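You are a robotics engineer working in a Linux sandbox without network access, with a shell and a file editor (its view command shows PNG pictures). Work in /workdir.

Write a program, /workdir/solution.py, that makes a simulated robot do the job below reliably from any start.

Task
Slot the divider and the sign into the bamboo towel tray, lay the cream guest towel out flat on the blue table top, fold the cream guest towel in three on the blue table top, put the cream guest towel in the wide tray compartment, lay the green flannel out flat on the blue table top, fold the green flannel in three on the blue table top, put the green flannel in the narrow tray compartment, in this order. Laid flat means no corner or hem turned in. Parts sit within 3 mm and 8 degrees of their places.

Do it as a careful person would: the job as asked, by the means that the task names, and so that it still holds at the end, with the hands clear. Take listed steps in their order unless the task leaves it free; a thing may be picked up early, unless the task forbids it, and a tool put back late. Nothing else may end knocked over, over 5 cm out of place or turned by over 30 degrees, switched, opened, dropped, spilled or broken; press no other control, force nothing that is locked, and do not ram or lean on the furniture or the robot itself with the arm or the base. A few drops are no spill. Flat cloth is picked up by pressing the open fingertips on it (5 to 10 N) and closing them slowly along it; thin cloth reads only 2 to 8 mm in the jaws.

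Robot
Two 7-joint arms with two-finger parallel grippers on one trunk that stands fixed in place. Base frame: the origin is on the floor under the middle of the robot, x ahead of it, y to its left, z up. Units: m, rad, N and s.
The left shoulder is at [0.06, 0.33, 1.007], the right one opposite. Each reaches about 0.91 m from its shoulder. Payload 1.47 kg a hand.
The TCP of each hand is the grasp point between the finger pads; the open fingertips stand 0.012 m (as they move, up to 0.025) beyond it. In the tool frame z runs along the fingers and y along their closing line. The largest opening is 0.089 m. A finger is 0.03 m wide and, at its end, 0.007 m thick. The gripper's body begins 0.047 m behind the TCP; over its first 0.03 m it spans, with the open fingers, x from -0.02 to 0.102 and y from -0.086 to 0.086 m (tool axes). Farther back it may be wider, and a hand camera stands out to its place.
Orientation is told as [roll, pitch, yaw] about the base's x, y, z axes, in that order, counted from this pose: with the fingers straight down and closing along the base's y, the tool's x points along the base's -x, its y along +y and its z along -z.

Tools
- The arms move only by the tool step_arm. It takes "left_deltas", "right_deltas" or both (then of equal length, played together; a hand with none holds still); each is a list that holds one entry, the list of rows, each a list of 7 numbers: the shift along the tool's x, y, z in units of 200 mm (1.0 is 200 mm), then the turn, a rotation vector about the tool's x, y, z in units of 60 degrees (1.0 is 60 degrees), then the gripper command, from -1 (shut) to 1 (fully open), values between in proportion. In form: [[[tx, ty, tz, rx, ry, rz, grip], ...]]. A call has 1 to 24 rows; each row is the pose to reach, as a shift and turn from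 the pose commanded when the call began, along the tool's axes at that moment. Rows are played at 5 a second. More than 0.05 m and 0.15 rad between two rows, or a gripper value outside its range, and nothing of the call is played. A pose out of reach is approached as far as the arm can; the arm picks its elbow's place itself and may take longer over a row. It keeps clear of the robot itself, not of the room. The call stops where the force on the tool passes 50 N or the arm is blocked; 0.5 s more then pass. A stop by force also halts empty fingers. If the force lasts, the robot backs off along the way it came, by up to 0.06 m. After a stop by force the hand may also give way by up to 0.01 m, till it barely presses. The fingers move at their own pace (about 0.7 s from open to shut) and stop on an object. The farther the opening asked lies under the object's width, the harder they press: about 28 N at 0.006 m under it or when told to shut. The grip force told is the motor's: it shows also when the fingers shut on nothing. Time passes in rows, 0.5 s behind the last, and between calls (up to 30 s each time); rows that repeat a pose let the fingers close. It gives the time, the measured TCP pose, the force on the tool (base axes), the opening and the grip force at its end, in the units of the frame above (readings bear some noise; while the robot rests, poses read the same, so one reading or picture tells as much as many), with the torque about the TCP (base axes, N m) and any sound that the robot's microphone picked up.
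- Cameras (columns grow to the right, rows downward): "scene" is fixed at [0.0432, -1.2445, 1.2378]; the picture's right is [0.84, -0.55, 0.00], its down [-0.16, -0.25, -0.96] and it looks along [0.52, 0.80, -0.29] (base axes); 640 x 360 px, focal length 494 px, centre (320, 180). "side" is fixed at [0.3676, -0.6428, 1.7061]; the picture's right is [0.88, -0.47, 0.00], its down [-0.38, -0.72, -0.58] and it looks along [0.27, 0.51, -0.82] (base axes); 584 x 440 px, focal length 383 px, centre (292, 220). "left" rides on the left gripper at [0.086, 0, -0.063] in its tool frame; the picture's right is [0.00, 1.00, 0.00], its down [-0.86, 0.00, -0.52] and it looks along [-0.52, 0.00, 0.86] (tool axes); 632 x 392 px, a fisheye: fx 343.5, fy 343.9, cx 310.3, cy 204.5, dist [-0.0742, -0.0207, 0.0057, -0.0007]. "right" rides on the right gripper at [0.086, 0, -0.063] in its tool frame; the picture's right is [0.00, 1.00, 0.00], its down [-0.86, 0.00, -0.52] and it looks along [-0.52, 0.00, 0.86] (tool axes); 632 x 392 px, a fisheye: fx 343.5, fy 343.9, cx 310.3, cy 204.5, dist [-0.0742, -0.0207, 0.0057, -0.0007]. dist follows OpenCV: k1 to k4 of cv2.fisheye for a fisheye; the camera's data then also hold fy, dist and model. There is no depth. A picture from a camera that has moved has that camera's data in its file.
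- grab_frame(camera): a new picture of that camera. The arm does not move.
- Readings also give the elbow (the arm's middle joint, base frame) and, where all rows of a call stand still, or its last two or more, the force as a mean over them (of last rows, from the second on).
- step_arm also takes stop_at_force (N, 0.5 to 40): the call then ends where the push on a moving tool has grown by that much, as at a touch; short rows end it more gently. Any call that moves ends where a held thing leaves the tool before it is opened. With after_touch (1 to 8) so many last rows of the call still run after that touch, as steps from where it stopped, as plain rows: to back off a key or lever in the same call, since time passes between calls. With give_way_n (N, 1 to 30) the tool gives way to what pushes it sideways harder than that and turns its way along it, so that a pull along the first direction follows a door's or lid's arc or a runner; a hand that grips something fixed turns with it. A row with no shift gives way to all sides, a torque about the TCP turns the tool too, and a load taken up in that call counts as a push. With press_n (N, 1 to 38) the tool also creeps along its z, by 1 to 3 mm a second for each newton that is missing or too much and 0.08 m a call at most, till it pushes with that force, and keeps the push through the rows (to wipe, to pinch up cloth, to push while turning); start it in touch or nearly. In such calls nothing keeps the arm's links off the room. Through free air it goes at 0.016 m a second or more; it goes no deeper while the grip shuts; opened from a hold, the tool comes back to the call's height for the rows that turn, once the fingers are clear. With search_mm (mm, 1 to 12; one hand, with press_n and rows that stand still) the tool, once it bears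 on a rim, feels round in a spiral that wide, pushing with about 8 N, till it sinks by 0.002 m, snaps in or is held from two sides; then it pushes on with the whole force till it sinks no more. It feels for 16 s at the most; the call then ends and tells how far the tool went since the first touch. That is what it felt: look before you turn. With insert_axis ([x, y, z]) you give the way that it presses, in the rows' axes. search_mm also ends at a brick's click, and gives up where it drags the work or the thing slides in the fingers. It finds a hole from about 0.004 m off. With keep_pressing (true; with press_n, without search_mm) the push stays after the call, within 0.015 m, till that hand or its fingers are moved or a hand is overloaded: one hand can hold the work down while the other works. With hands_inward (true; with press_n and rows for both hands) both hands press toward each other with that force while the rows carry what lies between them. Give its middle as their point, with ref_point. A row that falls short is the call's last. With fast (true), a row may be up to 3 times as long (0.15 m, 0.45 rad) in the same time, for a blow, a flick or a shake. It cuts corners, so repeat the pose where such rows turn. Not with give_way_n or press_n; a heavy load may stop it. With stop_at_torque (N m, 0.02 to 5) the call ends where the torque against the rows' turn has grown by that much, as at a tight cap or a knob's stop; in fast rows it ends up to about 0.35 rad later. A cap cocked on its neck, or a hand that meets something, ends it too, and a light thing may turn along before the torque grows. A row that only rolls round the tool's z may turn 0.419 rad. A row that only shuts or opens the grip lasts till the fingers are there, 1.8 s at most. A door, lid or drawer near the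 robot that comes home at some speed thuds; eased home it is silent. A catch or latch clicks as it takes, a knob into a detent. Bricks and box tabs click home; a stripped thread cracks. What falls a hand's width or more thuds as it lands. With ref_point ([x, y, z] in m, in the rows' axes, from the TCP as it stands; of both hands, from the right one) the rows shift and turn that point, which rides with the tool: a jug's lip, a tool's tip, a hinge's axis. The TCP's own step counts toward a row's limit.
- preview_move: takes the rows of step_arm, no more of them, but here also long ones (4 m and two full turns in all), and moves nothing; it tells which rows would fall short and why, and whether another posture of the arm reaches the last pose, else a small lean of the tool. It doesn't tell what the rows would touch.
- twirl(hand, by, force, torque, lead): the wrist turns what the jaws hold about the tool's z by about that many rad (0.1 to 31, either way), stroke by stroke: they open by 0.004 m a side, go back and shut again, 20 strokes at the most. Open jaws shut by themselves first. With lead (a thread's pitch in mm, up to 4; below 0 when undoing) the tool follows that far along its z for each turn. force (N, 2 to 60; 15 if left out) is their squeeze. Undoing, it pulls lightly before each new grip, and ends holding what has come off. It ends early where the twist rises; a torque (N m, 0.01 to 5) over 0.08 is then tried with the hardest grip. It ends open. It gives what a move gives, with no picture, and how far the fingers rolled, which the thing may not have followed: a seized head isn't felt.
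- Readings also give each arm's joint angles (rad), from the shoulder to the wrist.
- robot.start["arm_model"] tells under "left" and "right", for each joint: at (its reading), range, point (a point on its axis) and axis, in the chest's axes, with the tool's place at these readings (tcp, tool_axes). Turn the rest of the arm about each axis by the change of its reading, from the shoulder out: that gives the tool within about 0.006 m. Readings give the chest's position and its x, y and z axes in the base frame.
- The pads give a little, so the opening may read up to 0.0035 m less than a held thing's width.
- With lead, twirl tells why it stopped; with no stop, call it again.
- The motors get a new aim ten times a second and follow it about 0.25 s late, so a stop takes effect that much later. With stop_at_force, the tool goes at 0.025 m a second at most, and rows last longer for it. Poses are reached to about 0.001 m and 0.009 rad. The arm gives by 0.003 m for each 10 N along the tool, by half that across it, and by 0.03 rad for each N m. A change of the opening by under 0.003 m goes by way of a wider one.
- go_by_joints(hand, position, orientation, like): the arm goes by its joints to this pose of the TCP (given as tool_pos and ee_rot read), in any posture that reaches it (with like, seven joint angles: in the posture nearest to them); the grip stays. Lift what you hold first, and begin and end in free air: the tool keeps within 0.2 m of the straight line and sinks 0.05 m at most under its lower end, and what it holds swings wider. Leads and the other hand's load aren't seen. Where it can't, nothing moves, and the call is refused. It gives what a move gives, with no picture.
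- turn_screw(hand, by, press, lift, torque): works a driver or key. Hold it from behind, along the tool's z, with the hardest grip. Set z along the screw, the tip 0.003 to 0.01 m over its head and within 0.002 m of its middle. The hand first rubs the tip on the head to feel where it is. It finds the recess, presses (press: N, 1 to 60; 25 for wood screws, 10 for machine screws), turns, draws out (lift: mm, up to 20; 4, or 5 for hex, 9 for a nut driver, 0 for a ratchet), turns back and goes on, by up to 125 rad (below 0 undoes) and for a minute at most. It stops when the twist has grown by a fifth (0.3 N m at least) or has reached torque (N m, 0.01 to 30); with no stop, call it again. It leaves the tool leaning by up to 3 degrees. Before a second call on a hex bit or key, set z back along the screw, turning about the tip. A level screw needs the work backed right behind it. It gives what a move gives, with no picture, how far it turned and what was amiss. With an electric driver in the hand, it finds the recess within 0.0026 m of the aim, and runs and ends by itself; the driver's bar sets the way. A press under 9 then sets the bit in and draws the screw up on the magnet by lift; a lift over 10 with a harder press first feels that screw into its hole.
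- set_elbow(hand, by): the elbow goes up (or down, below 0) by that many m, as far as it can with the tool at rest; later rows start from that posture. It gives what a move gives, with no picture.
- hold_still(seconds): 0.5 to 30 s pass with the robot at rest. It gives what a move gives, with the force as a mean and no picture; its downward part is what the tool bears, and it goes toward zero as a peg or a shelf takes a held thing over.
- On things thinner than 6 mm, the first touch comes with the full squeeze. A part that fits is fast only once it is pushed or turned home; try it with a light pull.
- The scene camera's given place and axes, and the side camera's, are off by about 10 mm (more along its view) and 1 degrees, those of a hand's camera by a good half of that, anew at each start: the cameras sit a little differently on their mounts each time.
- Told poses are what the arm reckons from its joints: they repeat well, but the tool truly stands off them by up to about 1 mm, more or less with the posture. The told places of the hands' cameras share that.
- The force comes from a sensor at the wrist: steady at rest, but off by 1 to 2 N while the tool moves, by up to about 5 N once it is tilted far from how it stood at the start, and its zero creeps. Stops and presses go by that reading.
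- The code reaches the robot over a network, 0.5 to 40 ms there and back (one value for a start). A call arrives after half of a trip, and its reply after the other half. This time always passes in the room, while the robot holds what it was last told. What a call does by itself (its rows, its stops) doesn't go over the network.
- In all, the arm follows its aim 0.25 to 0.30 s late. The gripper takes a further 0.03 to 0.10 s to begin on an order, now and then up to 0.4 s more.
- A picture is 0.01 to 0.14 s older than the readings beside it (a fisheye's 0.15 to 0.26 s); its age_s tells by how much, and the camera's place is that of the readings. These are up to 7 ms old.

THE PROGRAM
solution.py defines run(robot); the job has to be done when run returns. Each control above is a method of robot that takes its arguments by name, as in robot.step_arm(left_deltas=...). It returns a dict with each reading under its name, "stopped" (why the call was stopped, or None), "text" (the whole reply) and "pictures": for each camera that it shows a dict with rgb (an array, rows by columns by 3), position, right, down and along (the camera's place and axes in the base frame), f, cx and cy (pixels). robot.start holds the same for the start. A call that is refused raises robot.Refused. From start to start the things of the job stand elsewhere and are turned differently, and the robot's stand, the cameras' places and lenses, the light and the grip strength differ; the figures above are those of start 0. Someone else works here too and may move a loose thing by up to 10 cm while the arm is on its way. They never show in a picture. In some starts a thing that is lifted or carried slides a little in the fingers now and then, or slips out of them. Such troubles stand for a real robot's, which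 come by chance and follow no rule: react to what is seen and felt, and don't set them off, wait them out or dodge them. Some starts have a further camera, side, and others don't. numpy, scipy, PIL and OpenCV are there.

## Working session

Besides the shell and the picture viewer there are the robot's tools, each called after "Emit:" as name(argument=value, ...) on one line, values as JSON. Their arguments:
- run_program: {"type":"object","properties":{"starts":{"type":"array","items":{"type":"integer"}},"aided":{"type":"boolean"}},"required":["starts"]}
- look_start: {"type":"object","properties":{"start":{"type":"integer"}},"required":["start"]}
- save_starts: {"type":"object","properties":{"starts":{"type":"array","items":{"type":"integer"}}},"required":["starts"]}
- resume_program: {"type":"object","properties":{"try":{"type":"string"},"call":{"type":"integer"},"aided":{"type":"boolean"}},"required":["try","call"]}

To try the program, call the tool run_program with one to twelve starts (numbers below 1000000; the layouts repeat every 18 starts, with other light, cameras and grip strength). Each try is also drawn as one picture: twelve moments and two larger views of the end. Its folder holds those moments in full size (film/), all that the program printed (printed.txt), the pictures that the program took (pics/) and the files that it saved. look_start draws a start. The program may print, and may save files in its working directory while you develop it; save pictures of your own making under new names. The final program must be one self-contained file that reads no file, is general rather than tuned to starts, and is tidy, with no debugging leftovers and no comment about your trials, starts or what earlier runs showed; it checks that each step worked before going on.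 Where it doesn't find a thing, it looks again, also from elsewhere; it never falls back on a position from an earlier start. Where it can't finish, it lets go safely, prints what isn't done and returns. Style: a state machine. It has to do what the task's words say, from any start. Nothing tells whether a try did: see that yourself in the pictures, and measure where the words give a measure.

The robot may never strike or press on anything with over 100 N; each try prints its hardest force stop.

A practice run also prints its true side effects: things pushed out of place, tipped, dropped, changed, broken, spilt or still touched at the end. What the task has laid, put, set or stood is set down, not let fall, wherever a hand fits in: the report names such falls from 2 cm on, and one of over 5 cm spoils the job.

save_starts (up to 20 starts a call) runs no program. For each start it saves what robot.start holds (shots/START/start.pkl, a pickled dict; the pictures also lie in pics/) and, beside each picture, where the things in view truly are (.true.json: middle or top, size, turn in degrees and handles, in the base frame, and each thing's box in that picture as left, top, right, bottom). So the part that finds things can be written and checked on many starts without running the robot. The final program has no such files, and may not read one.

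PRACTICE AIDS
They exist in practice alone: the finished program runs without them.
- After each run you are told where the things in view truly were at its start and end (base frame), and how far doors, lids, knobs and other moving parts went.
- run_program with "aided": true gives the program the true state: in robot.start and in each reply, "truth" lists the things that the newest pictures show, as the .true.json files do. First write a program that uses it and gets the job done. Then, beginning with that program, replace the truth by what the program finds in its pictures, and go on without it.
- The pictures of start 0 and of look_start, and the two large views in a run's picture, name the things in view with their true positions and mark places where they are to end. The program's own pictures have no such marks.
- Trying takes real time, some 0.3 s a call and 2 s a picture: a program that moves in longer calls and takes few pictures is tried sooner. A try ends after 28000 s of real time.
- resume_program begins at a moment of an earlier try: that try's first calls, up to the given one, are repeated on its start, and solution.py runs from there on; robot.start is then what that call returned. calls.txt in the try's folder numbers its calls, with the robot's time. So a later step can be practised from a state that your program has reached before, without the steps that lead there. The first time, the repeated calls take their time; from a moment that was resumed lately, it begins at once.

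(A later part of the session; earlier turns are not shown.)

```bash
cd /workdir && cat src/h_job.py && cat t/crease0.py && cat t/restore.py
```

```text
# ---------------------------------------------------------------- the job

class State(enum.Enum):
    SURVEY = enum.auto()
    INSPECT_PART = enum.auto()
    NUDGE = enum.auto()
    STAND_UP = enum.auto()
    BRING = enum.auto()
    SLOT_IN = enum.auto()
    MAKE_ROOM = enum.auto()
    INSPECT_CLOTH = enum.auto()
    DRAG_OUT = enum.auto()
    SPREAD = enum.auto()
    SMOOTH = enum.auto()
    FOLD = enum.auto()
    STOW = enum.auto()
    CHECK_ALL = enum.auto()
    RECOVER = enum.auto()
    DONE = enum.auto()


class Job:
    """Each state is a method that gives the next. Every action is followed by an inspection of what it did."""
    TRIES = {State.SURVEY: 3, State.INSPECT_PART: 18, State.MAKE_ROOM: 6, State.INSPECT_CLOTH: 45, State.RECOVER: 25}

    def __init__(self, robot):
        self.robot, self.body = robot, Body(robot)
        self.scene = Scene(self.body)
        self.todo = [DIVIDER, SIGN, TOWEL, FLANNEL]
        self.handlers = {}
        self.tries = Counter()
        self.folds = None       # None until the cloth has been seen lying flat
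        self.spreads = None     # counted from the last drag
        self.slides = []        # the sides to which it has not been slid since it was spread
        self.fold_side = self.pair = None

    @property
    def handler(self):
        return self.handlers[self.todo[0]]

    def run(self):
        state = State.SURVEY
        state = getattr(self, "first", state)  #DBG
        while state is not State.DONE:
            step = (state, *self.todo[:1])
            self.tries[step] += 1
            if self.tries[step] > self.TRIES.get(state, math.inf):
                break
            log("STATE", state.name, self.todo and self.todo[0].name, "t=%.1f" % self.body.last["time"]); keep(self)  #DBG
            if self.body.last["time"] > LIMIT or state.name == UNTIL: break  #DBG
            try:
                state = getattr(self, state.name.lower())()
            except (Setback, self.robot.Refused, *UNMEASURABLE) as trouble:
                log("SETBACK", str(trouble), "" if isinstance(trouble, Setback) else __import__("traceback").format_exc())  #DBG
                print(f"{state.name}: {trouble}")
                state = State.RECOVER
        self.finish()

    def inspection(self):
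        if not self.handlers:
            return State.SURVEY
        if not self.todo:
            return State.CHECK_ALL
        if self.todo == [TOWEL, FLANNEL] and not self.scene.waiting:
            return State.MAKE_ROOM
        return State.INSPECT_PART if isinstance(self.todo[0], Part) else State.INSPECT_CLOTH

    def survey(self):
        self.body.take_posture()
        pictures = self.scene.survey()
        self.handlers = {thing: (Fitter if isinstance(thing, Part) else Folder)(self.scene, thing, pictures) for thing in self.todo}
        return self.inspection()

    def inspect_part(self):
        fitter = self.handler
        if fitter.locate():
            self.scene.fitted.append(self.todo.pop(0))
            return self.inspection()
        if fitter.is_hemmed_in():
            return State.NUDGE
        if not fitter.is_upright():
            return State.STAND_UP
        return State.SLOT_IN if fitter.picking_hand() == self.scene.hand_at_tray() else State.BRING

    def nudge(self):
        self.handler.nudge()
        return State.INSPECT_PART

    def stand_up(self):
        self.handler.stand_up()
        return State.INSPECT_PART

    def bring(self):
        self.handler.bring()
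        return State.INSPECT_PART

    def slot_in(self):
        self.handler.slot_in()
        return State.INSPECT_PART

    def make_room(self):
        waiting = self.handlers[FLANNEL]
        waiting.locate()
        ys = self.scene.table.high[1] - waiting.shape.outline[:, 1]
        if ys.max() > 0.28 and ys.min() > 0.08 and self.tries[State.MAKE_ROOM, TOWEL] < 4:
            waiting.move_aside()
        else:
            self.scene.waiting = waiting.shape
        return self.inspection()

    def inspect_cloth(self):
        folder = self.handler
        pictures = folder.locate()
        if self.folds == 2 and self.scene.over_tray(folder.spot, 0):
            self.scene.find_tray(pictures)
            if folder.is_in_place(pictures):
                self.todo.pop(0)
                self.folds = self.spreads = self.scene.waiting = None
                return self.inspection()
            if self.scene.to_wood(folder.near_end()[0]).min() < 0.036:
                self.folds = None
        folds = folder.folds_shown()
        if folds == 0:
            self.fold_side = -1 if folder.spot[1] >= 0 else 1
        self.folds = folds if folds == 0 or (self.folds is not None and folds in (self.folds, self.folds + 1)) else None
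        if self.folds is not None:
            return State.STOW if self.folds == 2 else State.FOLD
        if self.slides and folder.is_laid_out(cover=0.915, slack=0.06, bite=0.06):
            return State.SMOOTH
        score, self.pair = folder.best_pair()
        heap = self.spreads is None and folder.shape.cover < 0.4 and score < 0.15
        stuck = (self.spreads or 0) >= 3 and folder.shape.cover < 0.62
        return State.DRAG_OUT if self.pair is None or heap or stuck else State.SPREAD

    def drag_out(self):
        self.spreads = 0
        self.handler.drag_out()
        return State.INSPECT_CLOTH

    def spread(self):
        self.spreads = (self.spreads or 0) + 1
        self.slides = [1, -1] if sum(self.scene.room()) > 0 else [-1, 1]
        self.handler.spread(self.pair)
        return State.INSPECT_CLOTH

    def smooth(self):
        """A slide rolls out a corner or hem that is turned under on the trailing side."""
        self.handler.slide(self.slides.pop(0), 0.1)
        return State.INSPECT_CLOTH

    def fold(self):
        self.handler.fold(self.fold_side * (-1) ** self.folds, self.folds)
        return State.INSPECT_CLOTH

    def stow(self):
        self.handler.stow()
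        return State.INSPECT_CLOTH

    def check_all(self):
        pictures = self.scene.look_around(self.scene.tray[:2, 3])
        self.scene.find_tray(pictures)
        self.todo = [thing for thing, handler in self.handlers.items()
                     if not (handler.is_in_place(pictures) or handler.is_in_place(self.scene.look_around(handler.spot, height=0.36)))]
        if not self.todo:
            return State.DONE
        return State.INSPECT_PART if isinstance(self.todo[0], Part) else State.INSPECT_CLOTH

    def recover(self):
        if self.inspection() is State.INSPECT_PART:
            self.handler.put_back()
        with suppress(ShortFall):
            self.body.let_go()
        self.body.unwind(always=True)
        return self.inspection()

    def finish(self):
        try:
            self.body.let_go()
        except (Setback, self.robot.Refused) as trouble:
            print("While letting go:", trouble)
        if self.todo:
            print("Not done:", ", ".join(f"{step} the {thing.name}" for thing in self.todo for step in self.steps_left(thing)))

    def steps_left(self, thing):
        if isinstance(thing, Part):
            return ["slot in"]
        done = 0 if thing is not self.todo[0] or self.folds is None else 1 + (self.folds == 2)
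        return ["lay out", "fold", "put away"][done:]


def run(robot):
    Job(robot).run()
exec(open('/workdir/t/lib.py').read())
VERB[0]=False
from multiprocessing import Pool
def one(name):
    r=Run(name); out=[]; obs=r.k['obs']
    if os.path.exists(r.dir+'/log.txt'):
        for o,c in zip(obs,[float(l[8:].split()[2]) for l in open(r.dir+'/log.txt') if l[8:].startswith('OBS')]): o['cover']=c
    folds=None
    for n,o in enumerate(obs):
        c=o['cover']
        if c>.96: folds=0
        elif folds in (0,1) and .6<c<.75: folds=1
        elif folds==1 and .27<c<.4: folds=2
        else: folds=None; continue
        cl=TOWEL if o['name']=='cream' else FLANNEL; P=r.pics(o['shot']-4); s=find_cloth(cl,r.table,P)
        if folds==0: first=-1 if s.centre[1]>=0 else 1; continue
        side=first*(-1)**(folds-1); q=s.quadrangle(); near,far=q[:,(side+1)//2]; inward=-side*left_of(unit(far-near))
        pts=np.linspace(near,far,130)[:,None]+inward*np.arange(-0.01,0.16,0.001)[:,None]
        z=TABLE_Z+0.006+0.006*folds
        out.append(dict(name=name,n=n+1,cloth=o['name'],folds=folds,side=side,width=norm(q[:,1]-q[:,0],axis=1),truth=o.get('truth'),
            light=np.array([sample(p.tone[2],p.project(at_height(pts,z))) for p in P]),clear=np.array([sample(p.clear,p.project(at_height(pts,z))) for p in P])>0.99,
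            ahead=[(p.place[:2,3]-s.centre)@inward for p in P]))
    return out
names=[d.split('/')[-1] for p in ('019','021','022','024','025') for d in sorted(glob.glob(f'/workdir/runs/{p}_*'))]
with Pool(2) as p: res=sum(p.map(one,names,1),[])
pickle.dump(res,open('/workdir/t/crease.pkl','wb')); print(len(res))
# restore.py RUN_startN > x/head.py : dev helper for resume_program
import sys,json
k=json.load(open(f'/workdir/runs/{sys.argv[1]}/keep.json')); k.pop('shots'); k.pop('obs')
print('K =',k)
print('''
def restored(robot):
    j = Job(robot); t = j.scene.table = Table.__new__(Table)
    t.low, t.high, t.leaflet = (np.array(K[n]) for n in ("low", "high", "leaflet")); t.middle = (t.low + t.high) / 2; t.cells = grid(t.low, t.high, t.CELL)
    for h in HANDS: j.body.cameras[h].mount = np.array(K["mounts"][h]); j.body.cameras[h].blue = np.array(K["blue"][h])
    j.scene.tray = np.array(K["tray"]); j.scene.fitted = [DIVIDER, SIGN]
    return j
''')
```

```bash
cd /workdir && cat src/a_geom.py src/dbg.py src/b_things.py src/d_shape.py
```

```text
"""Assembles the towel tray, then flattens, folds and stows the two cloths, by the hands' cameras and by touch."""
import enum
import itertools
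import math
from collections import Counter
from contextlib import suppress
from dataclasses import dataclass

import cv2
import numpy as np
from numpy.linalg import inv, norm
from scipy import ndimage, optimize
from scipy.spatial.transform import Rotation

PI = math.pi
HANDS = ("left", "right")
SIDE = {"left": 1, "right": -1}
OTHER = {"left": "right", "right": "left"}
MAX_OPENING = 0.089
TABLE_Z = 0.74


class Setback(Exception):
    """A step did not work; the job goes on from a new look."""


class ShortFall(Setback):
    """A hand did not get as far as it was sent."""


UNMEASURABLE = (IndexError, ValueError, cv2.error)      # what the fits raise when a picture shows too little


# ---------------------------------------------------------------- geometry

def vec(*values):
    return np.array(values, float)


def unit(v):
    return np.asarray(v, float) / (norm(v, axis=-1, keepdims=True) + 1e-12)


def heading(v):
    return math.atan2(v[1], v[0])


def along(angle):
    return vec(math.cos(angle), math.sin(angle))


def left_of(v):
    return np.stack([-v[..., 1], v[..., 0]], -1)


def wrap(angle, period=2 * PI):
    return (angle + period / 2) % period - period / 2


def nearest(angle, target, period=PI):
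    return target + wrap(angle - target, period)


def at_height(xy, z):
    return np.concatenate([xy, np.full(np.shape(xy)[:-1] + (1,), z)], -1)


def frame(shift=(0, 0, 0), spin=(0, 0, 0), about=(0, 0, 0)):
    """A rigid motion: a turn by a rotation vector about a point, then a shift."""
    matrix = np.eye(4)
    matrix[:3, :3] = cv2.Rodrigues(vec(*spin))[0]
    matrix[:3, 3] = vec(*shift) + about - matrix[:3, :3] @ about
    return matrix


def on_table(x, y, yaw):
    return frame((x, y, TABLE_Z), (0, 0, yaw))


def moved(matrix, points):
    return np.asarray(points, float) @ matrix[:3, :3].T + matrix[:3, 3]


def grid(low, high, cell):
    return np.dstack(np.meshgrid(*(np.arange(low[i], high[i], cell) for i in (0, 1)), indexing="ij"))


def attitude(roll, pitch, yaw):
    return Rotation.from_euler("xyz", [roll, pitch, yaw]).as_matrix() @ np.diag([-1.0, 1.0, -1.0])


class Pose:
    """A hand's place: TCP position, yaw of the wrist, lean of the fingers (toward x and y) and the opening."""

    def __init__(self, p, yaw, lean=(0, 0), opening=MAX_OPENING):
        self.p, self.yaw, self.lean, self.opening = vec(*p), float(yaw), vec(*lean), opening

    @staticmethod
    def of(matrix, near_yaw, opening):
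        lean = unit(matrix[:2, 2]) * math.acos(np.clip(-matrix[2, 2], -1, 1))
        upright = frame(spin=(-lean[1], lean[0], 0)) @ matrix
        return Pose(matrix[:3, 3], nearest(heading(-upright[:2, 0]), near_yaw, 2 * PI), lean, opening)

    @property
    def matrix(self):
        matrix = frame(self.p, (self.lean[1], -self.lean[0], 0))
        matrix[:3, :3] = matrix[:3, :3] @ attitude(0, 0, self.yaw)
        return matrix

    @property
    def pointing(self):
        return self.matrix[:3, 2]

    def but(self, yaw=None, lean=None, opening=None, z=None, shift=(0, 0, 0)):
        pose = Pose(self.p + shift, self.yaw if yaw is None else yaw,
                    self.lean if lean is None else lean, self.opening if opening is None else opening)
        if z is not None:
            pose.p[2] = z
        return pose

    def back(self, distance):
        return self.but(shift=-distance * self.pointing)

    def toward(self, other, s):
        return Pose(self.p + s * (other.p - self.p), self.yaw + s * (other.yaw - self.yaw),
                    self.lean + s * (other.lean - self.lean), other.opening)


SHOULDER = {"left": vec(0.06, 0.33, 1.007), "right": vec(0.06, -0.33, 1.007)}
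WRIST_BACK, WRIST_ASIDE, ARM_LENGTH = 0.247, 0.076, 0.634
CAMERA_PLACE = vec(0.086, 0, -0.063)
CLEAR_SIGHT = 0.36


def overreach(hand, pose):
    """By how much the pose lies beyond the arm's reach (below 0: within it)."""
    pointing = pose.pointing
    wrist = pose.p - WRIST_BACK * pointing - SHOULDER[hand]
    axial = wrist @ pointing
    return math.hypot(axial, norm(wrist - axial * pointing) - WRIST_ASIDE) - ARM_LENGTH


def leaning(hand, pose):
    """The pose, with the fingers leant away from the shoulder as far as it takes to reach it."""
    away = unit((pose.p - SHOULDER[hand])[:2])
    for angle in np.arange(0, 1.2, 0.02):
        leant = pose.but(lean=pose.lean + angle * away)
        if overreach(hand, leant) <= 0:
            break
    return leant


def extra_lean(hand, pose):
    return norm(leaning(hand, pose).lean - pose.lean)


def mid_yaw(hand, p):
    """The yaw in the middle of the wrist's range at this place: the camera is on the far side."""
    return heading(p[:2] - SHOULDER[hand][:2]) + SIDE[hand] * (PI - 0.5)


def wrist_free(hand, pose):
    """The pose, turned back if need be from the end of the wrist's range."""
    middle = mid_yaw(hand, pose.p)
    return pose.but(yaw=np.clip(pose.yaw, middle - 2.7, middle + 2.7))


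def clearance(poses):
    """The gap between the two hands and forearms, each taken as a chain of balls."""
    chains = []
    for hand, pose in poses.items():
        balls = moved(leaning(hand, pose).matrix, [CAMERA_PLACE, (0, 0.03, -0.07), (0, -0.03, -0.07), (0, 0, -0.16), (0, 0, -WRIST_BACK)])
        to_elbow = along(heading(SHOULDER[hand] - balls[-1]) - 0.35 * SIDE[hand])
        chains.append(np.r_[balls, [balls[-1] + (*(back * to_elbow), up) for back, up in ((0.076, 0), (0.15, 0.03), (0.23, 0.06))]])
    radii = vec(0.03, 0.04, 0.04, 0.045, 0.055, 0.055, 0.05, 0.05)
    return (norm(chains[0][:, None] - chains[1], axis=-1) - radii - radii[:, None]).min()


def hand_pose(hand, matrix, opening):
    return Pose.of(matrix, mid_yaw(hand, matrix[:3, 3]), opening)


def viewpoint(hand, eye, target):
    """The pose that shows the target clear of the fingers, from as near to the given eye as the arm reaches."""
    eye = vec(max(eye[0], 0.36), *eye[1:])
    while True:
        sight = unit(target - eye)
        lean = unit(sight[:2]) * min(0.75, math.acos(-sight[2])) + (CLEAR_SIGHT, 0)
        pose = Pose((0, 0, 0), SIDE[hand] * PI, lean)
        pose = pose.but(shift=eye - moved(pose.matrix, CAMERA_PLACE))
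        if overreach(hand, pose) <= -0.01:
            return pose
        eye[:2] += 0.02 * unit((SHOULDER[hand] + (0.3, 0, 0) - eye)[:2])


import time as _time, json as _json, pickle as _pickle  #DBG
_T0 = _time.time()  #DBG
def _r(x):  #DBG
    if isinstance(x, (np.ndarray, float, np.floating)): return np.round(np.asarray(x, float), 4).tolist()  #DBG
    return [_r(v) for v in x] if isinstance(x, (list, tuple)) else x  #DBG
def log(*a):  #DBG
    with open("log.txt", "a") as f: print("[%5.0f]" % (_time.time() - _T0), *[_r(x) for x in a], file=f)  #DBG
def st(b, tag, hands=HANDS):  #DBG
    log(tag, "t=%.1f" % b.last["time"], (b.last["stopped"] or "")[:70], *[(h[0], b.last[h + "_tool_pos"], b.last[h + "_wrist_force"], b.opening(h)) for h in hands], {k: v for k, v in b.last.items() if not k.startswith(("left_", "right_", "chest", "stopped")) and "joints allow" not in k and k not in ("stopped", "text", "time", "truth", "pictures")} or "")  #DBG
TRUTH = {}; SHOTS = []  #DBG
def truth(name): return next((t for n, t in TRUTH.items() if name in n), None)  #DBG
LIMIT = 1e9; ONCE = False; OBS = []  #DBG
def keep(job):  #DBG
    s = job.scene  #DBG
    if s.table is not None and s.tray is not None: _json.dump(dict(mounts={h: c.mount.tolist() for h, c in job.body.cameras.items()}, blue={h: c.blue.tolist() for h, c in job.body.cameras.items()}, low=s.table.low.tolist(), high=s.table.high.tolist(), leaflet=s.table.leaflet.tolist(), tray=s.tray.tolist(), shots=SHOTS, obs=OBS), open("keep.json", "w"))  #DBG
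def plan_view(pictures, low, high, cell=0.00125):  #DBG
    cells = grid(low, high, cell); tot = 0; wt = 1e-6  #DBG
    for p in pictures:  #DBG
        uv = p.project(at_height(cells, 0.745)); w = (sample(p.clear, uv) + 1e-4) * np.exp(-np.minimum(norm(cells - p.place[:2, 3], axis=-1), 0.5) / 0.02) * 1e14  #DBG
        tot = tot + w[..., None] * sample(p.rgb, uv) * (vec(105, 120, 135) / np.median(p.rgb[p.mask("table")], 0)); wt = wt + w  #DBG
    return np.ascontiguousarray(np.clip(tot / wt[..., None], 0, 255).astype(np.uint8)[::-1, ::-1, ::-1])  #DBG
def show(f, grips=None):  #DBG
    s = f.shape; low, high = s.centre - (0.24, 0.3), s.centre + (0.24, 0.3); px = lambda p: tuple(int(v) for v in ((high - p[:2]) / 0.00125)[::-1])  #DBG
    if grips is None:  #DBG
        t = truth(f.cloth.name); im = f._im = plan_view(s.pictures, low, high)  #DBG
        OBS.append(dict(name=f.cloth.colour, shot=len(SHOTS), truth=t, time=f.body.last["time"]))  #DBG
        for tip in s.tips:  #DBG
            q = tip.point - 0.02 * unit(tip.sides.sum(0)); cv2.putText(im, "%d" % (100 * tip.merit), (px(q)[0] - 8, px(q)[1] + 5), 0, 0.45, (0, 255, 255), 1, 16)  #DBG
        for k, c in zip(t["own_corners"] if t else [], [(0, 0, 255), (0, 160, 0), (255, 0, 0), (255, 0, 255)]): cv2.circle(im, px(vec(*k)), 4, c, 2)  #DBG
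        cv2.putText(im, "%.2f / %s" % (s.cover, t and t["lies_open"]), (330, 16), 0, 0.55, (255, 255, 255), 1, 16)  #DBG
        log("OBS", len(OBS), s.cover, s.centre, t and (t["lies_open"], t["top_z"], t["own_corners"]))  #DBG
    else:  #DBG
        im = f._im  #DBG
        for h, g in grips.items():  #DBG
            for y in (-.5, .5): cv2.line(im, *[px(moved(g.matrix, (x, y * g.opening, 0.025))) for x in (-.01, .01)], (0, 0, 0) if h == "left" else (0, 90, 200), 2)  #DBG
    cv2.imwrite("o%02d.jpg" % len(OBS), im)  #DBG
def peek(f, hand, tag):  #DBG
    if TRUTH:  #DBG
        t = truth(f.cloth.name); log("peek", tag, f.body.aim[hand].p, t["own_corners"], t["centre"])  #DBG
UNTIL = None  #DBG
def snap(b): b.robot.grab_frame(camera="scene")  #DBG
# ---------------------------------------------------------------- the things

@dataclass(eq=False)
class Part:
    """A part of the tray. Its frame stands in the middle of its foot."""
    name: str
    boxes: np.ndarray
    turns: list     # motions that leave it as it is
    rests: tuple    # the turns with which it can rest on a table
    seat: tuple     # its place in the tray's frame
    hover: tuple    # where it is held, from the mouth of its seat, for the camera to see both well
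    grips: tuple    # for the left hand: the usual one, and those for when it has fallen
    offer: Pose     # the grip by which one hand takes it from the other

    @property
    def corners(self):
        return np.array([c for box in self.boxes for c in itertools.product(*box.T)])

    @property
    def middle(self):
        return self.corners.mean(0)

    @property
    def length(self):
        return np.ptp(self.corners, axis=0).max()


@dataclass(eq=False)
class Cloth:
    name: str
    colour: str
    length: float
    width: float
    bay: tuple      # the sides of its compartment, along the tray's y


TRAY = np.array([[(-0.168, -0.162, 0), (0.168, 0.162, 0.04)], [(0.16, 0.0355, 0), (0.196, 0.0745, 0.04)]])
TRAY_FLOOR, TRAY_RIM, TRAY_HALF_INSIDE = 0.006, 0.04, 0.16
LEAFLET = np.array([(x, y, z) for x, z in ((-0.012, 0), (0.09, 0.275), (0.21, 0)) for y in np.linspace(-0.225, 0.225, 7)])

DIVIDER = Part("divider", np.array([[(-0.1595, -0.007, 0), (0.1595, 0.007, 0.044)]]),
               [frame(spin=spin, about=(0, 0, 0.022)) for spin in PI * np.eye(4, 3, -1)],
               rests=((0, 0, 0), (PI / 2, 0, 0)), seat=(0, -0.026, TRAY_FLOOR), hover=(0, 0, 0.09),
               grips=(Pose((0, 0, 0.04), PI, opening=0.05), Pose((0.035, 0.0205, 0.022), PI, (0, -PI / 2), 0.07)),
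               offer=Pose((-0.12, 0, 0.035), PI, opening=0.045))
SIGN = Part("sign", np.array([[(-0.008, -0.012, 0), (0.008, 0.012, 0.04)], [(-0.003, -0.04, 0.04), (0.003, 0.04, 0.08)]]),
            [frame(), frame(spin=(0, 0, PI))],
            rests=((0, 0, 0), (0, 1.695, 0), (0.96, 0, 0)), seat=(0.1805, 0.055, TRAY_FLOOR), hover=(-0.025, 0, 0.016),
            grips=(Pose((0, 0, 0.066), PI, (0.45, 0)), Pose((0.0195, 0, 0.016), PI, (-PI / 2, 0), 0.042),
                   *(Pose((0, 0.024, 0.068), yaw, (0, -0.6), 0.04) for yaw in (PI / 2, -PI / 2))),
            offer=Pose((0, 0, 0.066), PI, (0.45, 0)))
TOWEL = Cloth("cream guest towel", "cream", 0.418, 0.279, (-0.019, 0.154))
FLANNEL = Cloth("green flannel", "green", 0.267, 0.267, (-0.154, -0.033))


@dataclass(eq=False)
class Tip:
    """A point of a cloth's outline, the directions of its two sides, and how likely it is one of the cloth's corners."""
    index: int
    point: np.ndarray
    sides: np.ndarray
    merit: float
    on_diagonal: bool = False


class Shape:
    """A cloth as it lies, seen from above."""
    CELL = 0.001

    def __init__(self, cloth, pictures, patch, z):
        self.cloth, self.pictures = cloth, pictures
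        cells = grid(patch.min(0) - 0.03, patch.max(0) + 0.03, self.CELL)
        contour = contours(opened(closed(shown(pictures, cloth.colour, at_height(cells, z))[0] > 0.6, 2), 2))[0]
        line = ndimage.gaussian_filter1d(cells[contour[:, 1], contour[:, 0]], 1.5, axis=0, mode="wrap")
        run = np.r_[0, np.cumsum(norm(np.diff(line, axis=0), axis=1))]
        self.outline = np.stack([np.interp(np.arange(0, run[-1], self.CELL), run, v) for v in line.T], -1)
        moments = cv2.moments(self.outline.astype(np.float32))
        self.area, self.centre = moments["m00"], vec(moments["m10"], moments["m01"]) / moments["m00"]
        self.cover = self.area / (cloth.length * cloth.width)
        ahead, behind = (np.roll(self.outline, k, 0) - self.outline for k in (-16, 16))
        angle = np.arctan2((left_of(ahead) * behind).sum(1), (ahead * behind).sum(1)) % (2 * PI)
        sharp = (angle == ndimage.minimum_filter1d(angle, 33, mode="wrap")) & (angle < 2.5)
        self.tips = [self.tip(i) for i in np.flatnonzero(sharp)]
        self.mark_diagonal()

    def stretch(self, first, last):
        return self.outline[np.arange(first, last, np.sign(last - first)) % len(self.outline)]

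    def thickness(self, first, last):
        """The height of the cloth's edge along a stretch, from how it shifts between the pictures."""
        points = self.stretch(first, last)
        out = -left_of(unit(points[-1] - points[0])) * np.sign(last - first)
        across = at_height(points[::3, None] + out * np.arange(-0.012, 0.02, 0.001)[:, None], TABLE_Z)
        slants, shifts = [], []
        for picture in self.pictures:
            pixels, eye = picture.project(across), picture.place[:3, 3]
            if sample(picture.clear, pixels).min() > 0.99:
                slants.append((points.mean(0) - eye[:2]) @ out / (eye[2] - TABLE_Z))
                shifts.append(0.001 * np.median(sample(picture.mask(self.cloth.colour), pixels).sum(1)))
        if len(slants) < 2:
            return 0.006
        slants = slants - np.mean(slants)
        return (slants @ shifts + 0.03 * 0.006) / (slants @ slants + 0.03)

    def tip(self, i):
        point = self.outline[i]
        stretches = [self.stretch(i + 6 * k, i + 32 * k) for k in (1, -1)]
        sides = unit([s[-8:].mean(0) - s[:8].mean(0) for s in stretches])
        normals = left_of(sides)
        apex = np.linalg.lstsq(normals, [n @ s.mean(0) for n, s in zip(normals, stretches)], rcond=None)[0]
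        angle, blunt = math.acos(sides[0] @ sides[1]), norm(apex - point)
        thick = max(self.thickness(i + 6 * k, i + 32 * k) for k in (1, -1))
        merit = math.exp(-((angle - PI / 2) / 0.6) ** 2 - min(blunt, 0.012) / 0.008 - max(0, thick - 0.004) / 0.004)
        return Tip(i, apex if blunt < 0.006 else point, sides, merit)

    def mark_diagonal(self):
        """Two tips that lie farther apart than a hem is long are opposite corners."""
        ends = max(itertools.combinations(self.tips, 2), key=lambda tips: norm(tips[0].point - tips[1].point), default=None)
        if ends and norm(ends[0].point - ends[1].point) > self.cloth.length + 0.02:
            for tip in ends:
                tip.merit, tip.on_diagonal = tip.merit + 0.03, True

    def straight_between(self, a, b):
        """Whether the outline runs straight from one tip to the other."""
        first, last = sorted((a.index, b.index))
        normal = left_of(unit(b.point - a.point))
        return any(abs((way - a.point) @ normal).max() < 0.025
                   for way in (self.stretch(first, last), self.stretch(last, first + len(self.outline))))

    def quadrangle(self):
        """The four-sided figure along the outline's sides, as corners[near or far][right or left]."""
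        yaw = wrap(math.radians(cv2.minAreaRect(self.outline.astype(np.float32))[2]), PI / 2)
        axes = np.array([along(yaw), left_of(along(yaw))])
        local = self.outline @ axes.T
        share = (local - local.min(0)) / np.ptp(local, axis=0)
        tangent = unit(np.roll(local, -6, 0) - np.roll(local, 6, 0))

        def side(axis, end):
            on = (abs(share[:, 1 - axis] - 0.5) < 0.4) & ((share[:, axis] > 0.5) == end) & (abs(tangent[:, axis]) < 0.5)
            if on.sum() < 5:
                return np.eye(2)[axis], local[:, axis].mean()
            slope, offset = np.polyfit(local[on, 1 - axis], local[on, axis], 1)
            return np.roll((1, -slope), axis), offset

        return np.array([[np.linalg.solve(*zip(side(0, i), side(1, j))) for j in (0, 1)] for i in (0, 1)]) @ axes

    def is_rectangle(self, deep, wide, slack, bite):
        """Whether it is about so deep and wide, lies square to the robot, and lacks no more than a bite at any corner."""
        corners = self.quadrangle()
        depths, widths = corners[1] - corners[0], corners[:, 1] - corners[:, 0]
        missing = norm(self.outline[:, None, None] - corners, axis=-1).min(0)
        log("rect", norm(depths, axis=1), norm(widths, axis=1), heading(depths.sum(0)), missing.ravel(), self.cover)  #DBG
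        return (abs(norm(depths, axis=1) - deep).max() < slack and abs(norm(widths, axis=1) - wide).max() < slack
                and abs(heading(depths.sum(0))) < 0.3 and missing.max() < bite)


def find_cloth(cloth, table, pictures):
    """The cloth's Shape, or None. It lies on the table or heaped on the tray, whichever the pictures agree on more."""
    found = [(cv2.contourArea(patch), patch, z) for z in (TABLE_Z + 0.003, TABLE_Z + 0.05)
             for patch in table.patches(opened(shown(pictures, cloth.colour, at_height(table.cells, z))[0] > 0.6, 1))]
    area, patch, z = max(found, key=lambda find: find[0], default=(0, None, None))
    return Shape(cloth, pictures, patch, z) if area > 0.004 else None
```

```bash
cd /workdir && cat src/c_vision.py
```

```text
# ---------------------------------------------------------------- seeing

# Tests on warmth (red over blue), greenness and brightness: logarithms, counted from those of the table top.
COLOURS = {
    "table": lambda w, g, l: (abs(w + 0.1 * np.minimum(l, -0.1)) < 0.08) & (abs(g) < 0.05) & (l > -1.1),
    "bamboo": lambda w, g, l: (w > 0.6) & (g > 0.03),
    "dark": lambda w, g, l: (((w > 0.3) & (g < 0.05 * w - 0.025) & (l < w - 0.45)) | (g < 0.217 * w - 0.035 * l - 0.168) & (w > 0.7)
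                             | ((w < -0.02) & (g < 0.05) & (l < -0.45))),
    "cream": lambda w, g, l: (w + 0.25 * np.maximum(l, 0) > 0.19) & (w < 0.58) & (abs(g - 0.03) < 0.06) & (l > -0.8),
    "green": lambda w, g, l: (g > 0.11) & (w < 0.42),
}


def tones(rgb):
    red, green, blue = np.moveaxis(np.log(cv2.GaussianBlur(rgb.astype(np.float32), (0, 0), 0.9) + 4), -1, 0)
    return np.stack([red - blue, green - (red + blue) / 2, (red + green + blue) / 3])


def disc(radius):
    return cv2.getStructuringElement(cv2.MORPH_ELLIPSE, (2 * radius + 1,) * 2)


def opened(mask, radius):
    return cv2.morphologyEx(mask.astype(np.uint8), cv2.MORPH_OPEN, disc(radius))


def closed(mask, radius):
    return cv2.morphologyEx(mask.astype(np.uint8), cv2.MORPH_CLOSE, disc(radius))


def contours(mask):
    """The outlines of a mask's patches as (column, row), the largest first."""
    found = cv2.findContours(mask.astype(np.uint8), cv2.RETR_EXTERNAL, cv2.CHAIN_APPROX_NONE)[0]
    return [c[:, 0] for c in sorted(found, key=cv2.contourArea, reverse=True)]


def sample(image, pixels):
    pixels = pixels.astype(np.float32)
    return cv2.remap(image.astype(np.float32), pixels[..., 0], pixels[..., 1], cv2.INTER_LINEAR)


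class Camera:
    """What is learnt of a hand's camera: its shift and turn on its mount, and how it shows the table top."""

    def __init__(self):
        self.mount = np.eye(4)
        self.blue = None


class Picture:
    def __init__(self, data, camera):
        self.rgb, self.camera = np.asarray(data["rgb"]), camera
        self.told = frame(data["position"])
        self.told[:3, :3] = Rotation.from_matrix(np.transpose([data["right"], data["down"], data["along"]])).as_matrix()
        self.focal, self.centre = vec(data["f"], data.get("fy", data["f"])), vec(data["cx"], data["cy"])
        self.angles = np.linspace(0, 1.5, 1501)
        fisheye = data.get("model") == "fisheye"
        self.radii = self.angles * np.polyval([*data["dist"][::-1], 1], self.angles ** 2) if fisheye else np.tan(self.angles)
        self.clear = np.zeros(self.rgb.shape[:2], np.uint8)
        cv2.circle(self.clear, self.centre.astype(int), int(0.96 * data["f"]), 1, -1)
        tone = tones(self.rgb)
        if camera.blue is None:
            lit = tone[:, self.rgb.max(-1) > 60]
            camera.blue = np.median(lit[:, lit[0] < np.percentile(lit[0], 10) + 0.06], axis=1)
        self.tone = tone - camera.blue[:, None, None]
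        table = COLOURS["table"](*self.tone)
        if table.mean() > 0.05:
            self.tone[2] -= np.median(self.tone[2][table])

    @property
    def place(self):
        return self.told @ self.camera.mount

    def project(self, points):
        q = moved(inv(self.place), points)
        aside = np.hypot(q[..., 0], q[..., 1]) + 1e-12
        radius = np.interp(np.arctan2(aside, q[..., 2]), self.angles, self.radii)
        return q[..., :2] * (radius / aside)[..., None] * self.focal + self.centre

    def sights(self, pixels):
        """The directions that pixels look in, in the camera's axes."""
        q = (pixels - self.centre) / self.focal
        angle = np.interp(norm(q, axis=-1, keepdims=True), self.radii, self.angles)
        return np.concatenate([unit(q) * np.sin(angle), np.cos(angle)], -1)

    def hide(self, points):
        cv2.fillConvexPoly(self.clear, cv2.convexHull(self.project(points).astype(np.int32)), 0)

    def hide_fingers(self, tool, opening):
        tip = np.interp(opening, (0.04, 0.07, MAX_OPENING), (0.028, 0.023, 0.016))
        for side in (1, -1):
            self.hide(moved(tool, [(x, side * (opening / 2 + y), z) for z, thick in ((tip, 0.01), (tip - 0.055, 0.026))
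                                   for x in (-0.018, 0.018) for y in (-0.002, thick)]))

    def keep_to(self, table):
        """Leaves out the leaflet and all that lies beyond the table's edges."""
        corners = np.array([table.low, (table.low[0], table.high[1]), table.high, (table.high[0], table.low[1])])
        edge = np.linspace(corners, np.roll(corners, -1, 0), 30, axis=1).reshape(-1, 2)
        self.clear &= cv2.fillPoly(0 * self.clear, [self.project(at_height(edge, TABLE_Z)).astype(np.int32)], 1)
        self.hide(moved(table.leaflet, LEAFLET))

    def mask(self, colour):
        mask = COLOURS[colour](*self.tone)
        if colour == "dark":
            # The sign's face can have the hue of the shaded table top. It is told by its print, or by lying amid bamboo.
            warmth, greenness, light = self.tone
            ground = cv2.morphologyEx(light, cv2.MORPH_OPEN, disc(7))
            slate = (ground < -0.5) & (warmth < 0.3) & (greenness < 0.06) & (self.clear > 0)
            letters = slate & (light > ground + 0.25)
            mask |= slate & (cv2.blur(letters.astype(np.float32), (25, 25)) > 0.03)
            bamboo = self.mask("bamboo")
            holes = ndimage.binary_fill_holes(bamboo) & ~bamboo
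            mask |= holes & ~ndimage.binary_propagation(opened(self.mask("cream") | self.mask("green"), 8), mask=holes)
        return mask & (self.clear > 0)

    def edge_rays(self, colour, against):
        """Rays (origin, direction) through the points where patches of one colour end against the others."""
        beyond = sum(self.mask(other) for other in against)
        steps = np.arange(-4, 4.1, 0.5)
        pixels = [np.zeros((0, 2))]
        for contour in contours(opened(closed(self.mask(colour), 3), 1)):
            if len(contour) < 30:
                continue
            line = ndimage.gaussian_filter1d(contour.astype(float), 1.5, axis=0, mode="wrap")
            out = left_of(unit(np.roll(line, -2, 0) - np.roll(line, 2, 0)))
            across = line[:, None] + out[:, None] * steps[:, None]
            colours = sample(self.rgb, across)
            change, shade = np.gradient(colours, axis=1), unit(colours[:, -1:])
            slope = norm(change - 0.75 * shade * (change * shade).sum(-1, keepdims=True), axis=2)
            slope *= abs(steps - steps[(slope * np.exp(-steps ** 2 / 8)).argmax(1), None]) < 1.6
            weight = np.maximum(slope - 0.6 * slope.max(1, keepdims=True), 1e-9)
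            shift = weight @ steps / weight.sum(1)
            good = (sample(beyond, across)[:, -1] > 0.5) & (sample(self.clear, across).min(1) > 0.99)
            pixels.append((line + out * shift[:, None])[good])
        sights = self.sights(np.concatenate(pixels)) @ self.place[:3, :3].T
        return np.stack([np.broadcast_to(self.place[:3, 3], sights.shape), sights], 1)


def calibrate(pictures):
    """Finds how the cameras sit on their mounts, so that the rays to features shared by pictures meet."""
    features = []
    for picture in pictures:
        grey = cv2.cvtColor(picture.rgb, cv2.COLOR_RGB2GRAY)
        keys, codes = cv2.SIFT_create(1500, contrastThreshold=0.02).detectAndCompute(grey, cv2.erode(picture.clear, disc(16)))
        features.append((picture.sights(np.array([k.pt for k in keys]) - 0.25), unit(np.sqrt(codes))))
    pairs, sights = [], []
    for i, j in itertools.combinations(range(len(pictures)), 2):
        unlike = 1 - features[i][1] @ features[j][1].T
        rows = np.arange(len(unlike))
        best, second = np.argpartition(unlike, 1, axis=1)[:, :2].T
        sure = (unlike[rows, best] < 0.56 * unlike[rows, second]) & (unlike.argmin(0)[best] == rows)
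        pairs += [(i, j)] * sure.sum()
        sights += list(zip(features[i][0][sure], features[j][0][best[sure]]))
    pairs, sights = np.array(pairs), np.array(sights)
    cameras = list(dict.fromkeys(picture.camera for picture in pictures))

    def misses(x):
        for camera, (shift, spin) in zip(cameras, x.reshape(-1, 2, 3)):
            camera.mount = frame(0.012 * shift, 0.02 * spin)
        places = np.array([picture.place for picture in pictures])[pairs]
        rays = np.einsum("nkij,nkj->nki", places[..., :3, :3], sights)
        normals = np.cross(places[:, 1:, :3, 3] - places[:, :1, :3, 3], rays)
        return pictures[0].focal[0] * (normals[:, 0] * rays[:, 1]).sum(1) / (norm(normals, axis=(1, 2)) + 1e-9)

    x = np.zeros(6 * len(cameras))
    for gate, spread in ((15, 3), (4, 1), (1.5, 0.3)):
        near = abs(misses(x)) < gate
        x = optimize.least_squares(lambda x: np.r_[misses(x)[near] / spread, x], x, loss="cauchy").x
    misses(x)
    log("mounts", near.sum(), x.reshape(-1, 2, 3) * vec(12, 20)[:, None])  #DBG


def shown(pictures, colour, points, grow=0):
    """For each point of a grid: the share of the pictures that see it which show this colour, and their number."""
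    hits = seen = 0
    for picture in pictures:
        pixels = picture.project(points)
        clear = sample(picture.clear, pixels) > 0.99
        hits = hits + clear * sample(cv2.dilate(picture.mask(colour).astype(np.uint8), disc(grow)), pixels)
        seen = seen + clear
    return hits / np.maximum(seen, 1), seen


def gaps(boxes, place, rays):
    """How far each ray passes outside a body made of boxes; below 0 it goes through."""
    directions = rays[:, 1] @ place[:3, :3]
    normals = unit(np.cross(directions[:, None], np.eye(3)))
    offsets = np.einsum("nij,nj->ni", normals, moved(inv(place), rays[:, 0]))
    centres, halves = boxes.mean(1).T, (boxes[:, 1] - boxes[:, 0]).T / 2
    return (abs(offsets[..., None] - normals @ centres) - abs(normals) @ halves).max(1).min(1)


def fit_outline(boxes, guess, rays, leeway, spreads=(0.01, 0.003, 0.001)):
    """Moves a body until the rays graze it. leeway: how far it may be off, along and about x, y and z.

    Gives its place and the share of the rays that agree with it; those through it count less, as print has edges too."""
    if len(rays) < 80:
        return guess, 0.0
    rays = rays[::1 + len(rays) // 300]
    axes, middle = np.diag(leeway)[:, np.flatnonzero(leeway)], moved(guess, boxes.mean((0, 1)))

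    def place(x):
        return frame(*np.split(axes @ x, 2), about=middle) @ guess

    def misses(x, spread):
        gap = gaps(boxes, place(x), rays) / spread
        return np.r_[np.sign(gap) * np.sqrt(np.log1p(gap ** 2) * 60 / len(rays)), x]

    x = np.zeros(axes.shape[1])
    for spread in spreads:
        x = optimize.least_squares(misses, x, args=(spread,), ftol=1e-4, max_nfev=25).x
    gap = gaps(boxes, place(x), rays)
    return place(x), np.sum(abs(gap) < 0.002) / np.where(gap < -0.002, 0.4, 1).sum()


class Table:
    """The table top as a set of pictures shows it: its bounds, and where the leaflet's front stands."""
    CELL = 0.005

    def __init__(self, pictures):
        cells = grid((0.1, -1.4), (1.4, 1.4), self.CELL)
        patches = contours(opened(shown(pictures, "table", at_height(cells, TABLE_Z))[0] >= 0.5, 3))
        edge = [cells[c[:, 1], c[:, 0]] for c in patches if cv2.contourArea(c) * self.CELL ** 2 > 0.08]
        if not edge:
            raise Setback("the blue table top is not in sight")
        self.low, self.high = np.percentile(np.concatenate(edge), (4, 96), axis=0)
        self.middle = (self.low + self.high) / 2
        self.cells = grid(self.low, self.high, self.CELL)
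        self.leaflet = None

    def find_leaflet(self, pictures):
        bare = shown(pictures, "table", at_height(self.cells, TABLE_Z))[0]
        paper = shown(pictures, "cream", at_height(self.cells, TABLE_Z))[0]
        around = grid((-0.25, -0.25), (0.251, 0.251), self.CELL)
        best = 0
        for yaw in np.arange(-0.3, 0.301, 0.02):
            deep, wide = around @ along(yaw), abs(around @ left_of(along(yaw)))
            sheet = (abs(deep - 0.015) < 0.015) & (wide < 0.21)
            before = (abs(deep) < 0.03) & (wide < 0.25) & ~sheet
            score = cv2.filter2D(paper - bare, -1, sheet / sheet.sum()) + cv2.filter2D(bare, -1, before / before.sum())
            if score.max() > best:
                best = score.max()
                self.leaflet = on_table(*self.cells.reshape(-1, 2)[score.argmax()], yaw)
        log("table", self.low, self.high, "leaflet", self.leaflet[:2, 3] - self.middle, heading(self.leaflet[:2, 0]), best)  #DBG

    def patches(self, mask):
        return [self.cells[c[:, 1], c[:, 0]].astype(np.float32) for c in contours(mask)]

    def find_tray(self, pictures):
        share, _ = shown(pictures, "bamboo", at_height(self.cells, TABLE_Z + TRAY_RIM), grow=2)
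        patches = self.patches(closed(share > 0.6, 4))
        if not patches:
            return None
        centre, _, angle = cv2.minAreaRect(patches[0])
        return fit_tray(pictures, on_table(*centre, wrap(math.radians(angle), PI / 2)), 0.04)

    def spot_part(self, part, pictures, fitted, near=None):
        """Roughly where a part is, or None. fitted: the places of the parts that are not looked for."""
        dark = False
        for height in (0.008, 0.025, 0.042, 0.062):
            share, seen = shown(pictures, "dark", at_height(self.cells, TABLE_Z + height), grow=2)
            dark = dark | ((share > 0.7) & (share * seen > 1.5))
        for other, place in fitted.items():
            local = moved(inv(place), at_height(self.cells, TABLE_Z))[..., :2]
            dark &= (abs(local) > other.corners.max(0)[:2] + 0.015).any(-1)
        for patch in self.patches(closed(dark, 1)):
            centre, size, _ = cv2.minAreaRect(patch)
            if 0.4 < max(size) / part.length < 1.7 and (near is None or norm(near - centre) < 0.15):
                return vec(*centre)
        return None


def fit_tray(pictures, guess, doubt):
    rays = np.concatenate([picture.edge_rays("bamboo", ["table"]) for picture in pictures])
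    rays = rays[abs(gaps(TRAY, guess, rays)) < doubt]
    place, agreement = fit_outline(TRAY, guess, rays, vec(doubt, doubt, 0.003, 0, 0, 3 * doubt), (doubt / 2, 0.002, 0.0007))
    log("tray", place[:2, 3], heading(place[:2, 0]), len(rays), agreement)  #DBG
    return place if agreement > 0.5 else None


def part_rays(part, pictures, guess, doubt, fitted):
    rays = np.concatenate([picture.edge_rays("dark", ["table", "bamboo", "green"]) for picture in pictures])
    rays = rays[gaps(part.boxes, guess, rays) < doubt]
    for other, place in fitted.items():
        rays = rays[gaps(other.boxes, place, rays) > 0.004]
    return rays


def fit_part(part, pictures, spot, floor, fitted):
    """The place of a part near a spot, or None. Its ways of resting on the floor there are likelier than any other."""
    rays = part_rays(part, pictures, frame(vec(*spot, TABLE_Z + 0.03) - part.middle), 0.55 * part.length, fitted)
    guesses = []
    for spin, yaw in itertools.product(part.rests, np.arange(8) * PI / 4):
        turned = frame(spin=(0, 0, yaw)) @ frame(spin=spin) @ frame(-part.middle)
        guesses.append(frame((*spot, floor - moved(turned, part.corners)[:, 2].min())) @ turned)
    level, free = vec(0.1, 0.1, 0, 0, 0, 1), vec(0.1, 0.1, 0.1, 1, 1, 1)
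    few = rays[::1 + len(rays) // 200]
    rough = sorted((fit_outline(part.boxes, guess, few, level, (0.02, 0.003)) for guess in guesses), key=lambda fit: -fit[1])
    resting = max((fit_outline(part.boxes, place, rays, level, (0.002, 0.001)) for place, _ in rough[:6:2]), key=lambda fit: fit[1])
    propped = max((fit_outline(part.boxes, place, few, free) for place, _ in rough[:18:2]), key=lambda fit: fit[1])
    place, agreement = resting if resting[1] > propped[1] - 0.12 else propped
    log("part", part.name, spot, len(rays), resting[1], propped[1], moved(place, part.middle), place[:3, 2], heading(place[:2, 0]))  #DBG
    return max((place @ turn for turn in part.turns), key=lambda p: p[2, 2]) if agreement > 0.5 and len(rays) > 200 else None
```

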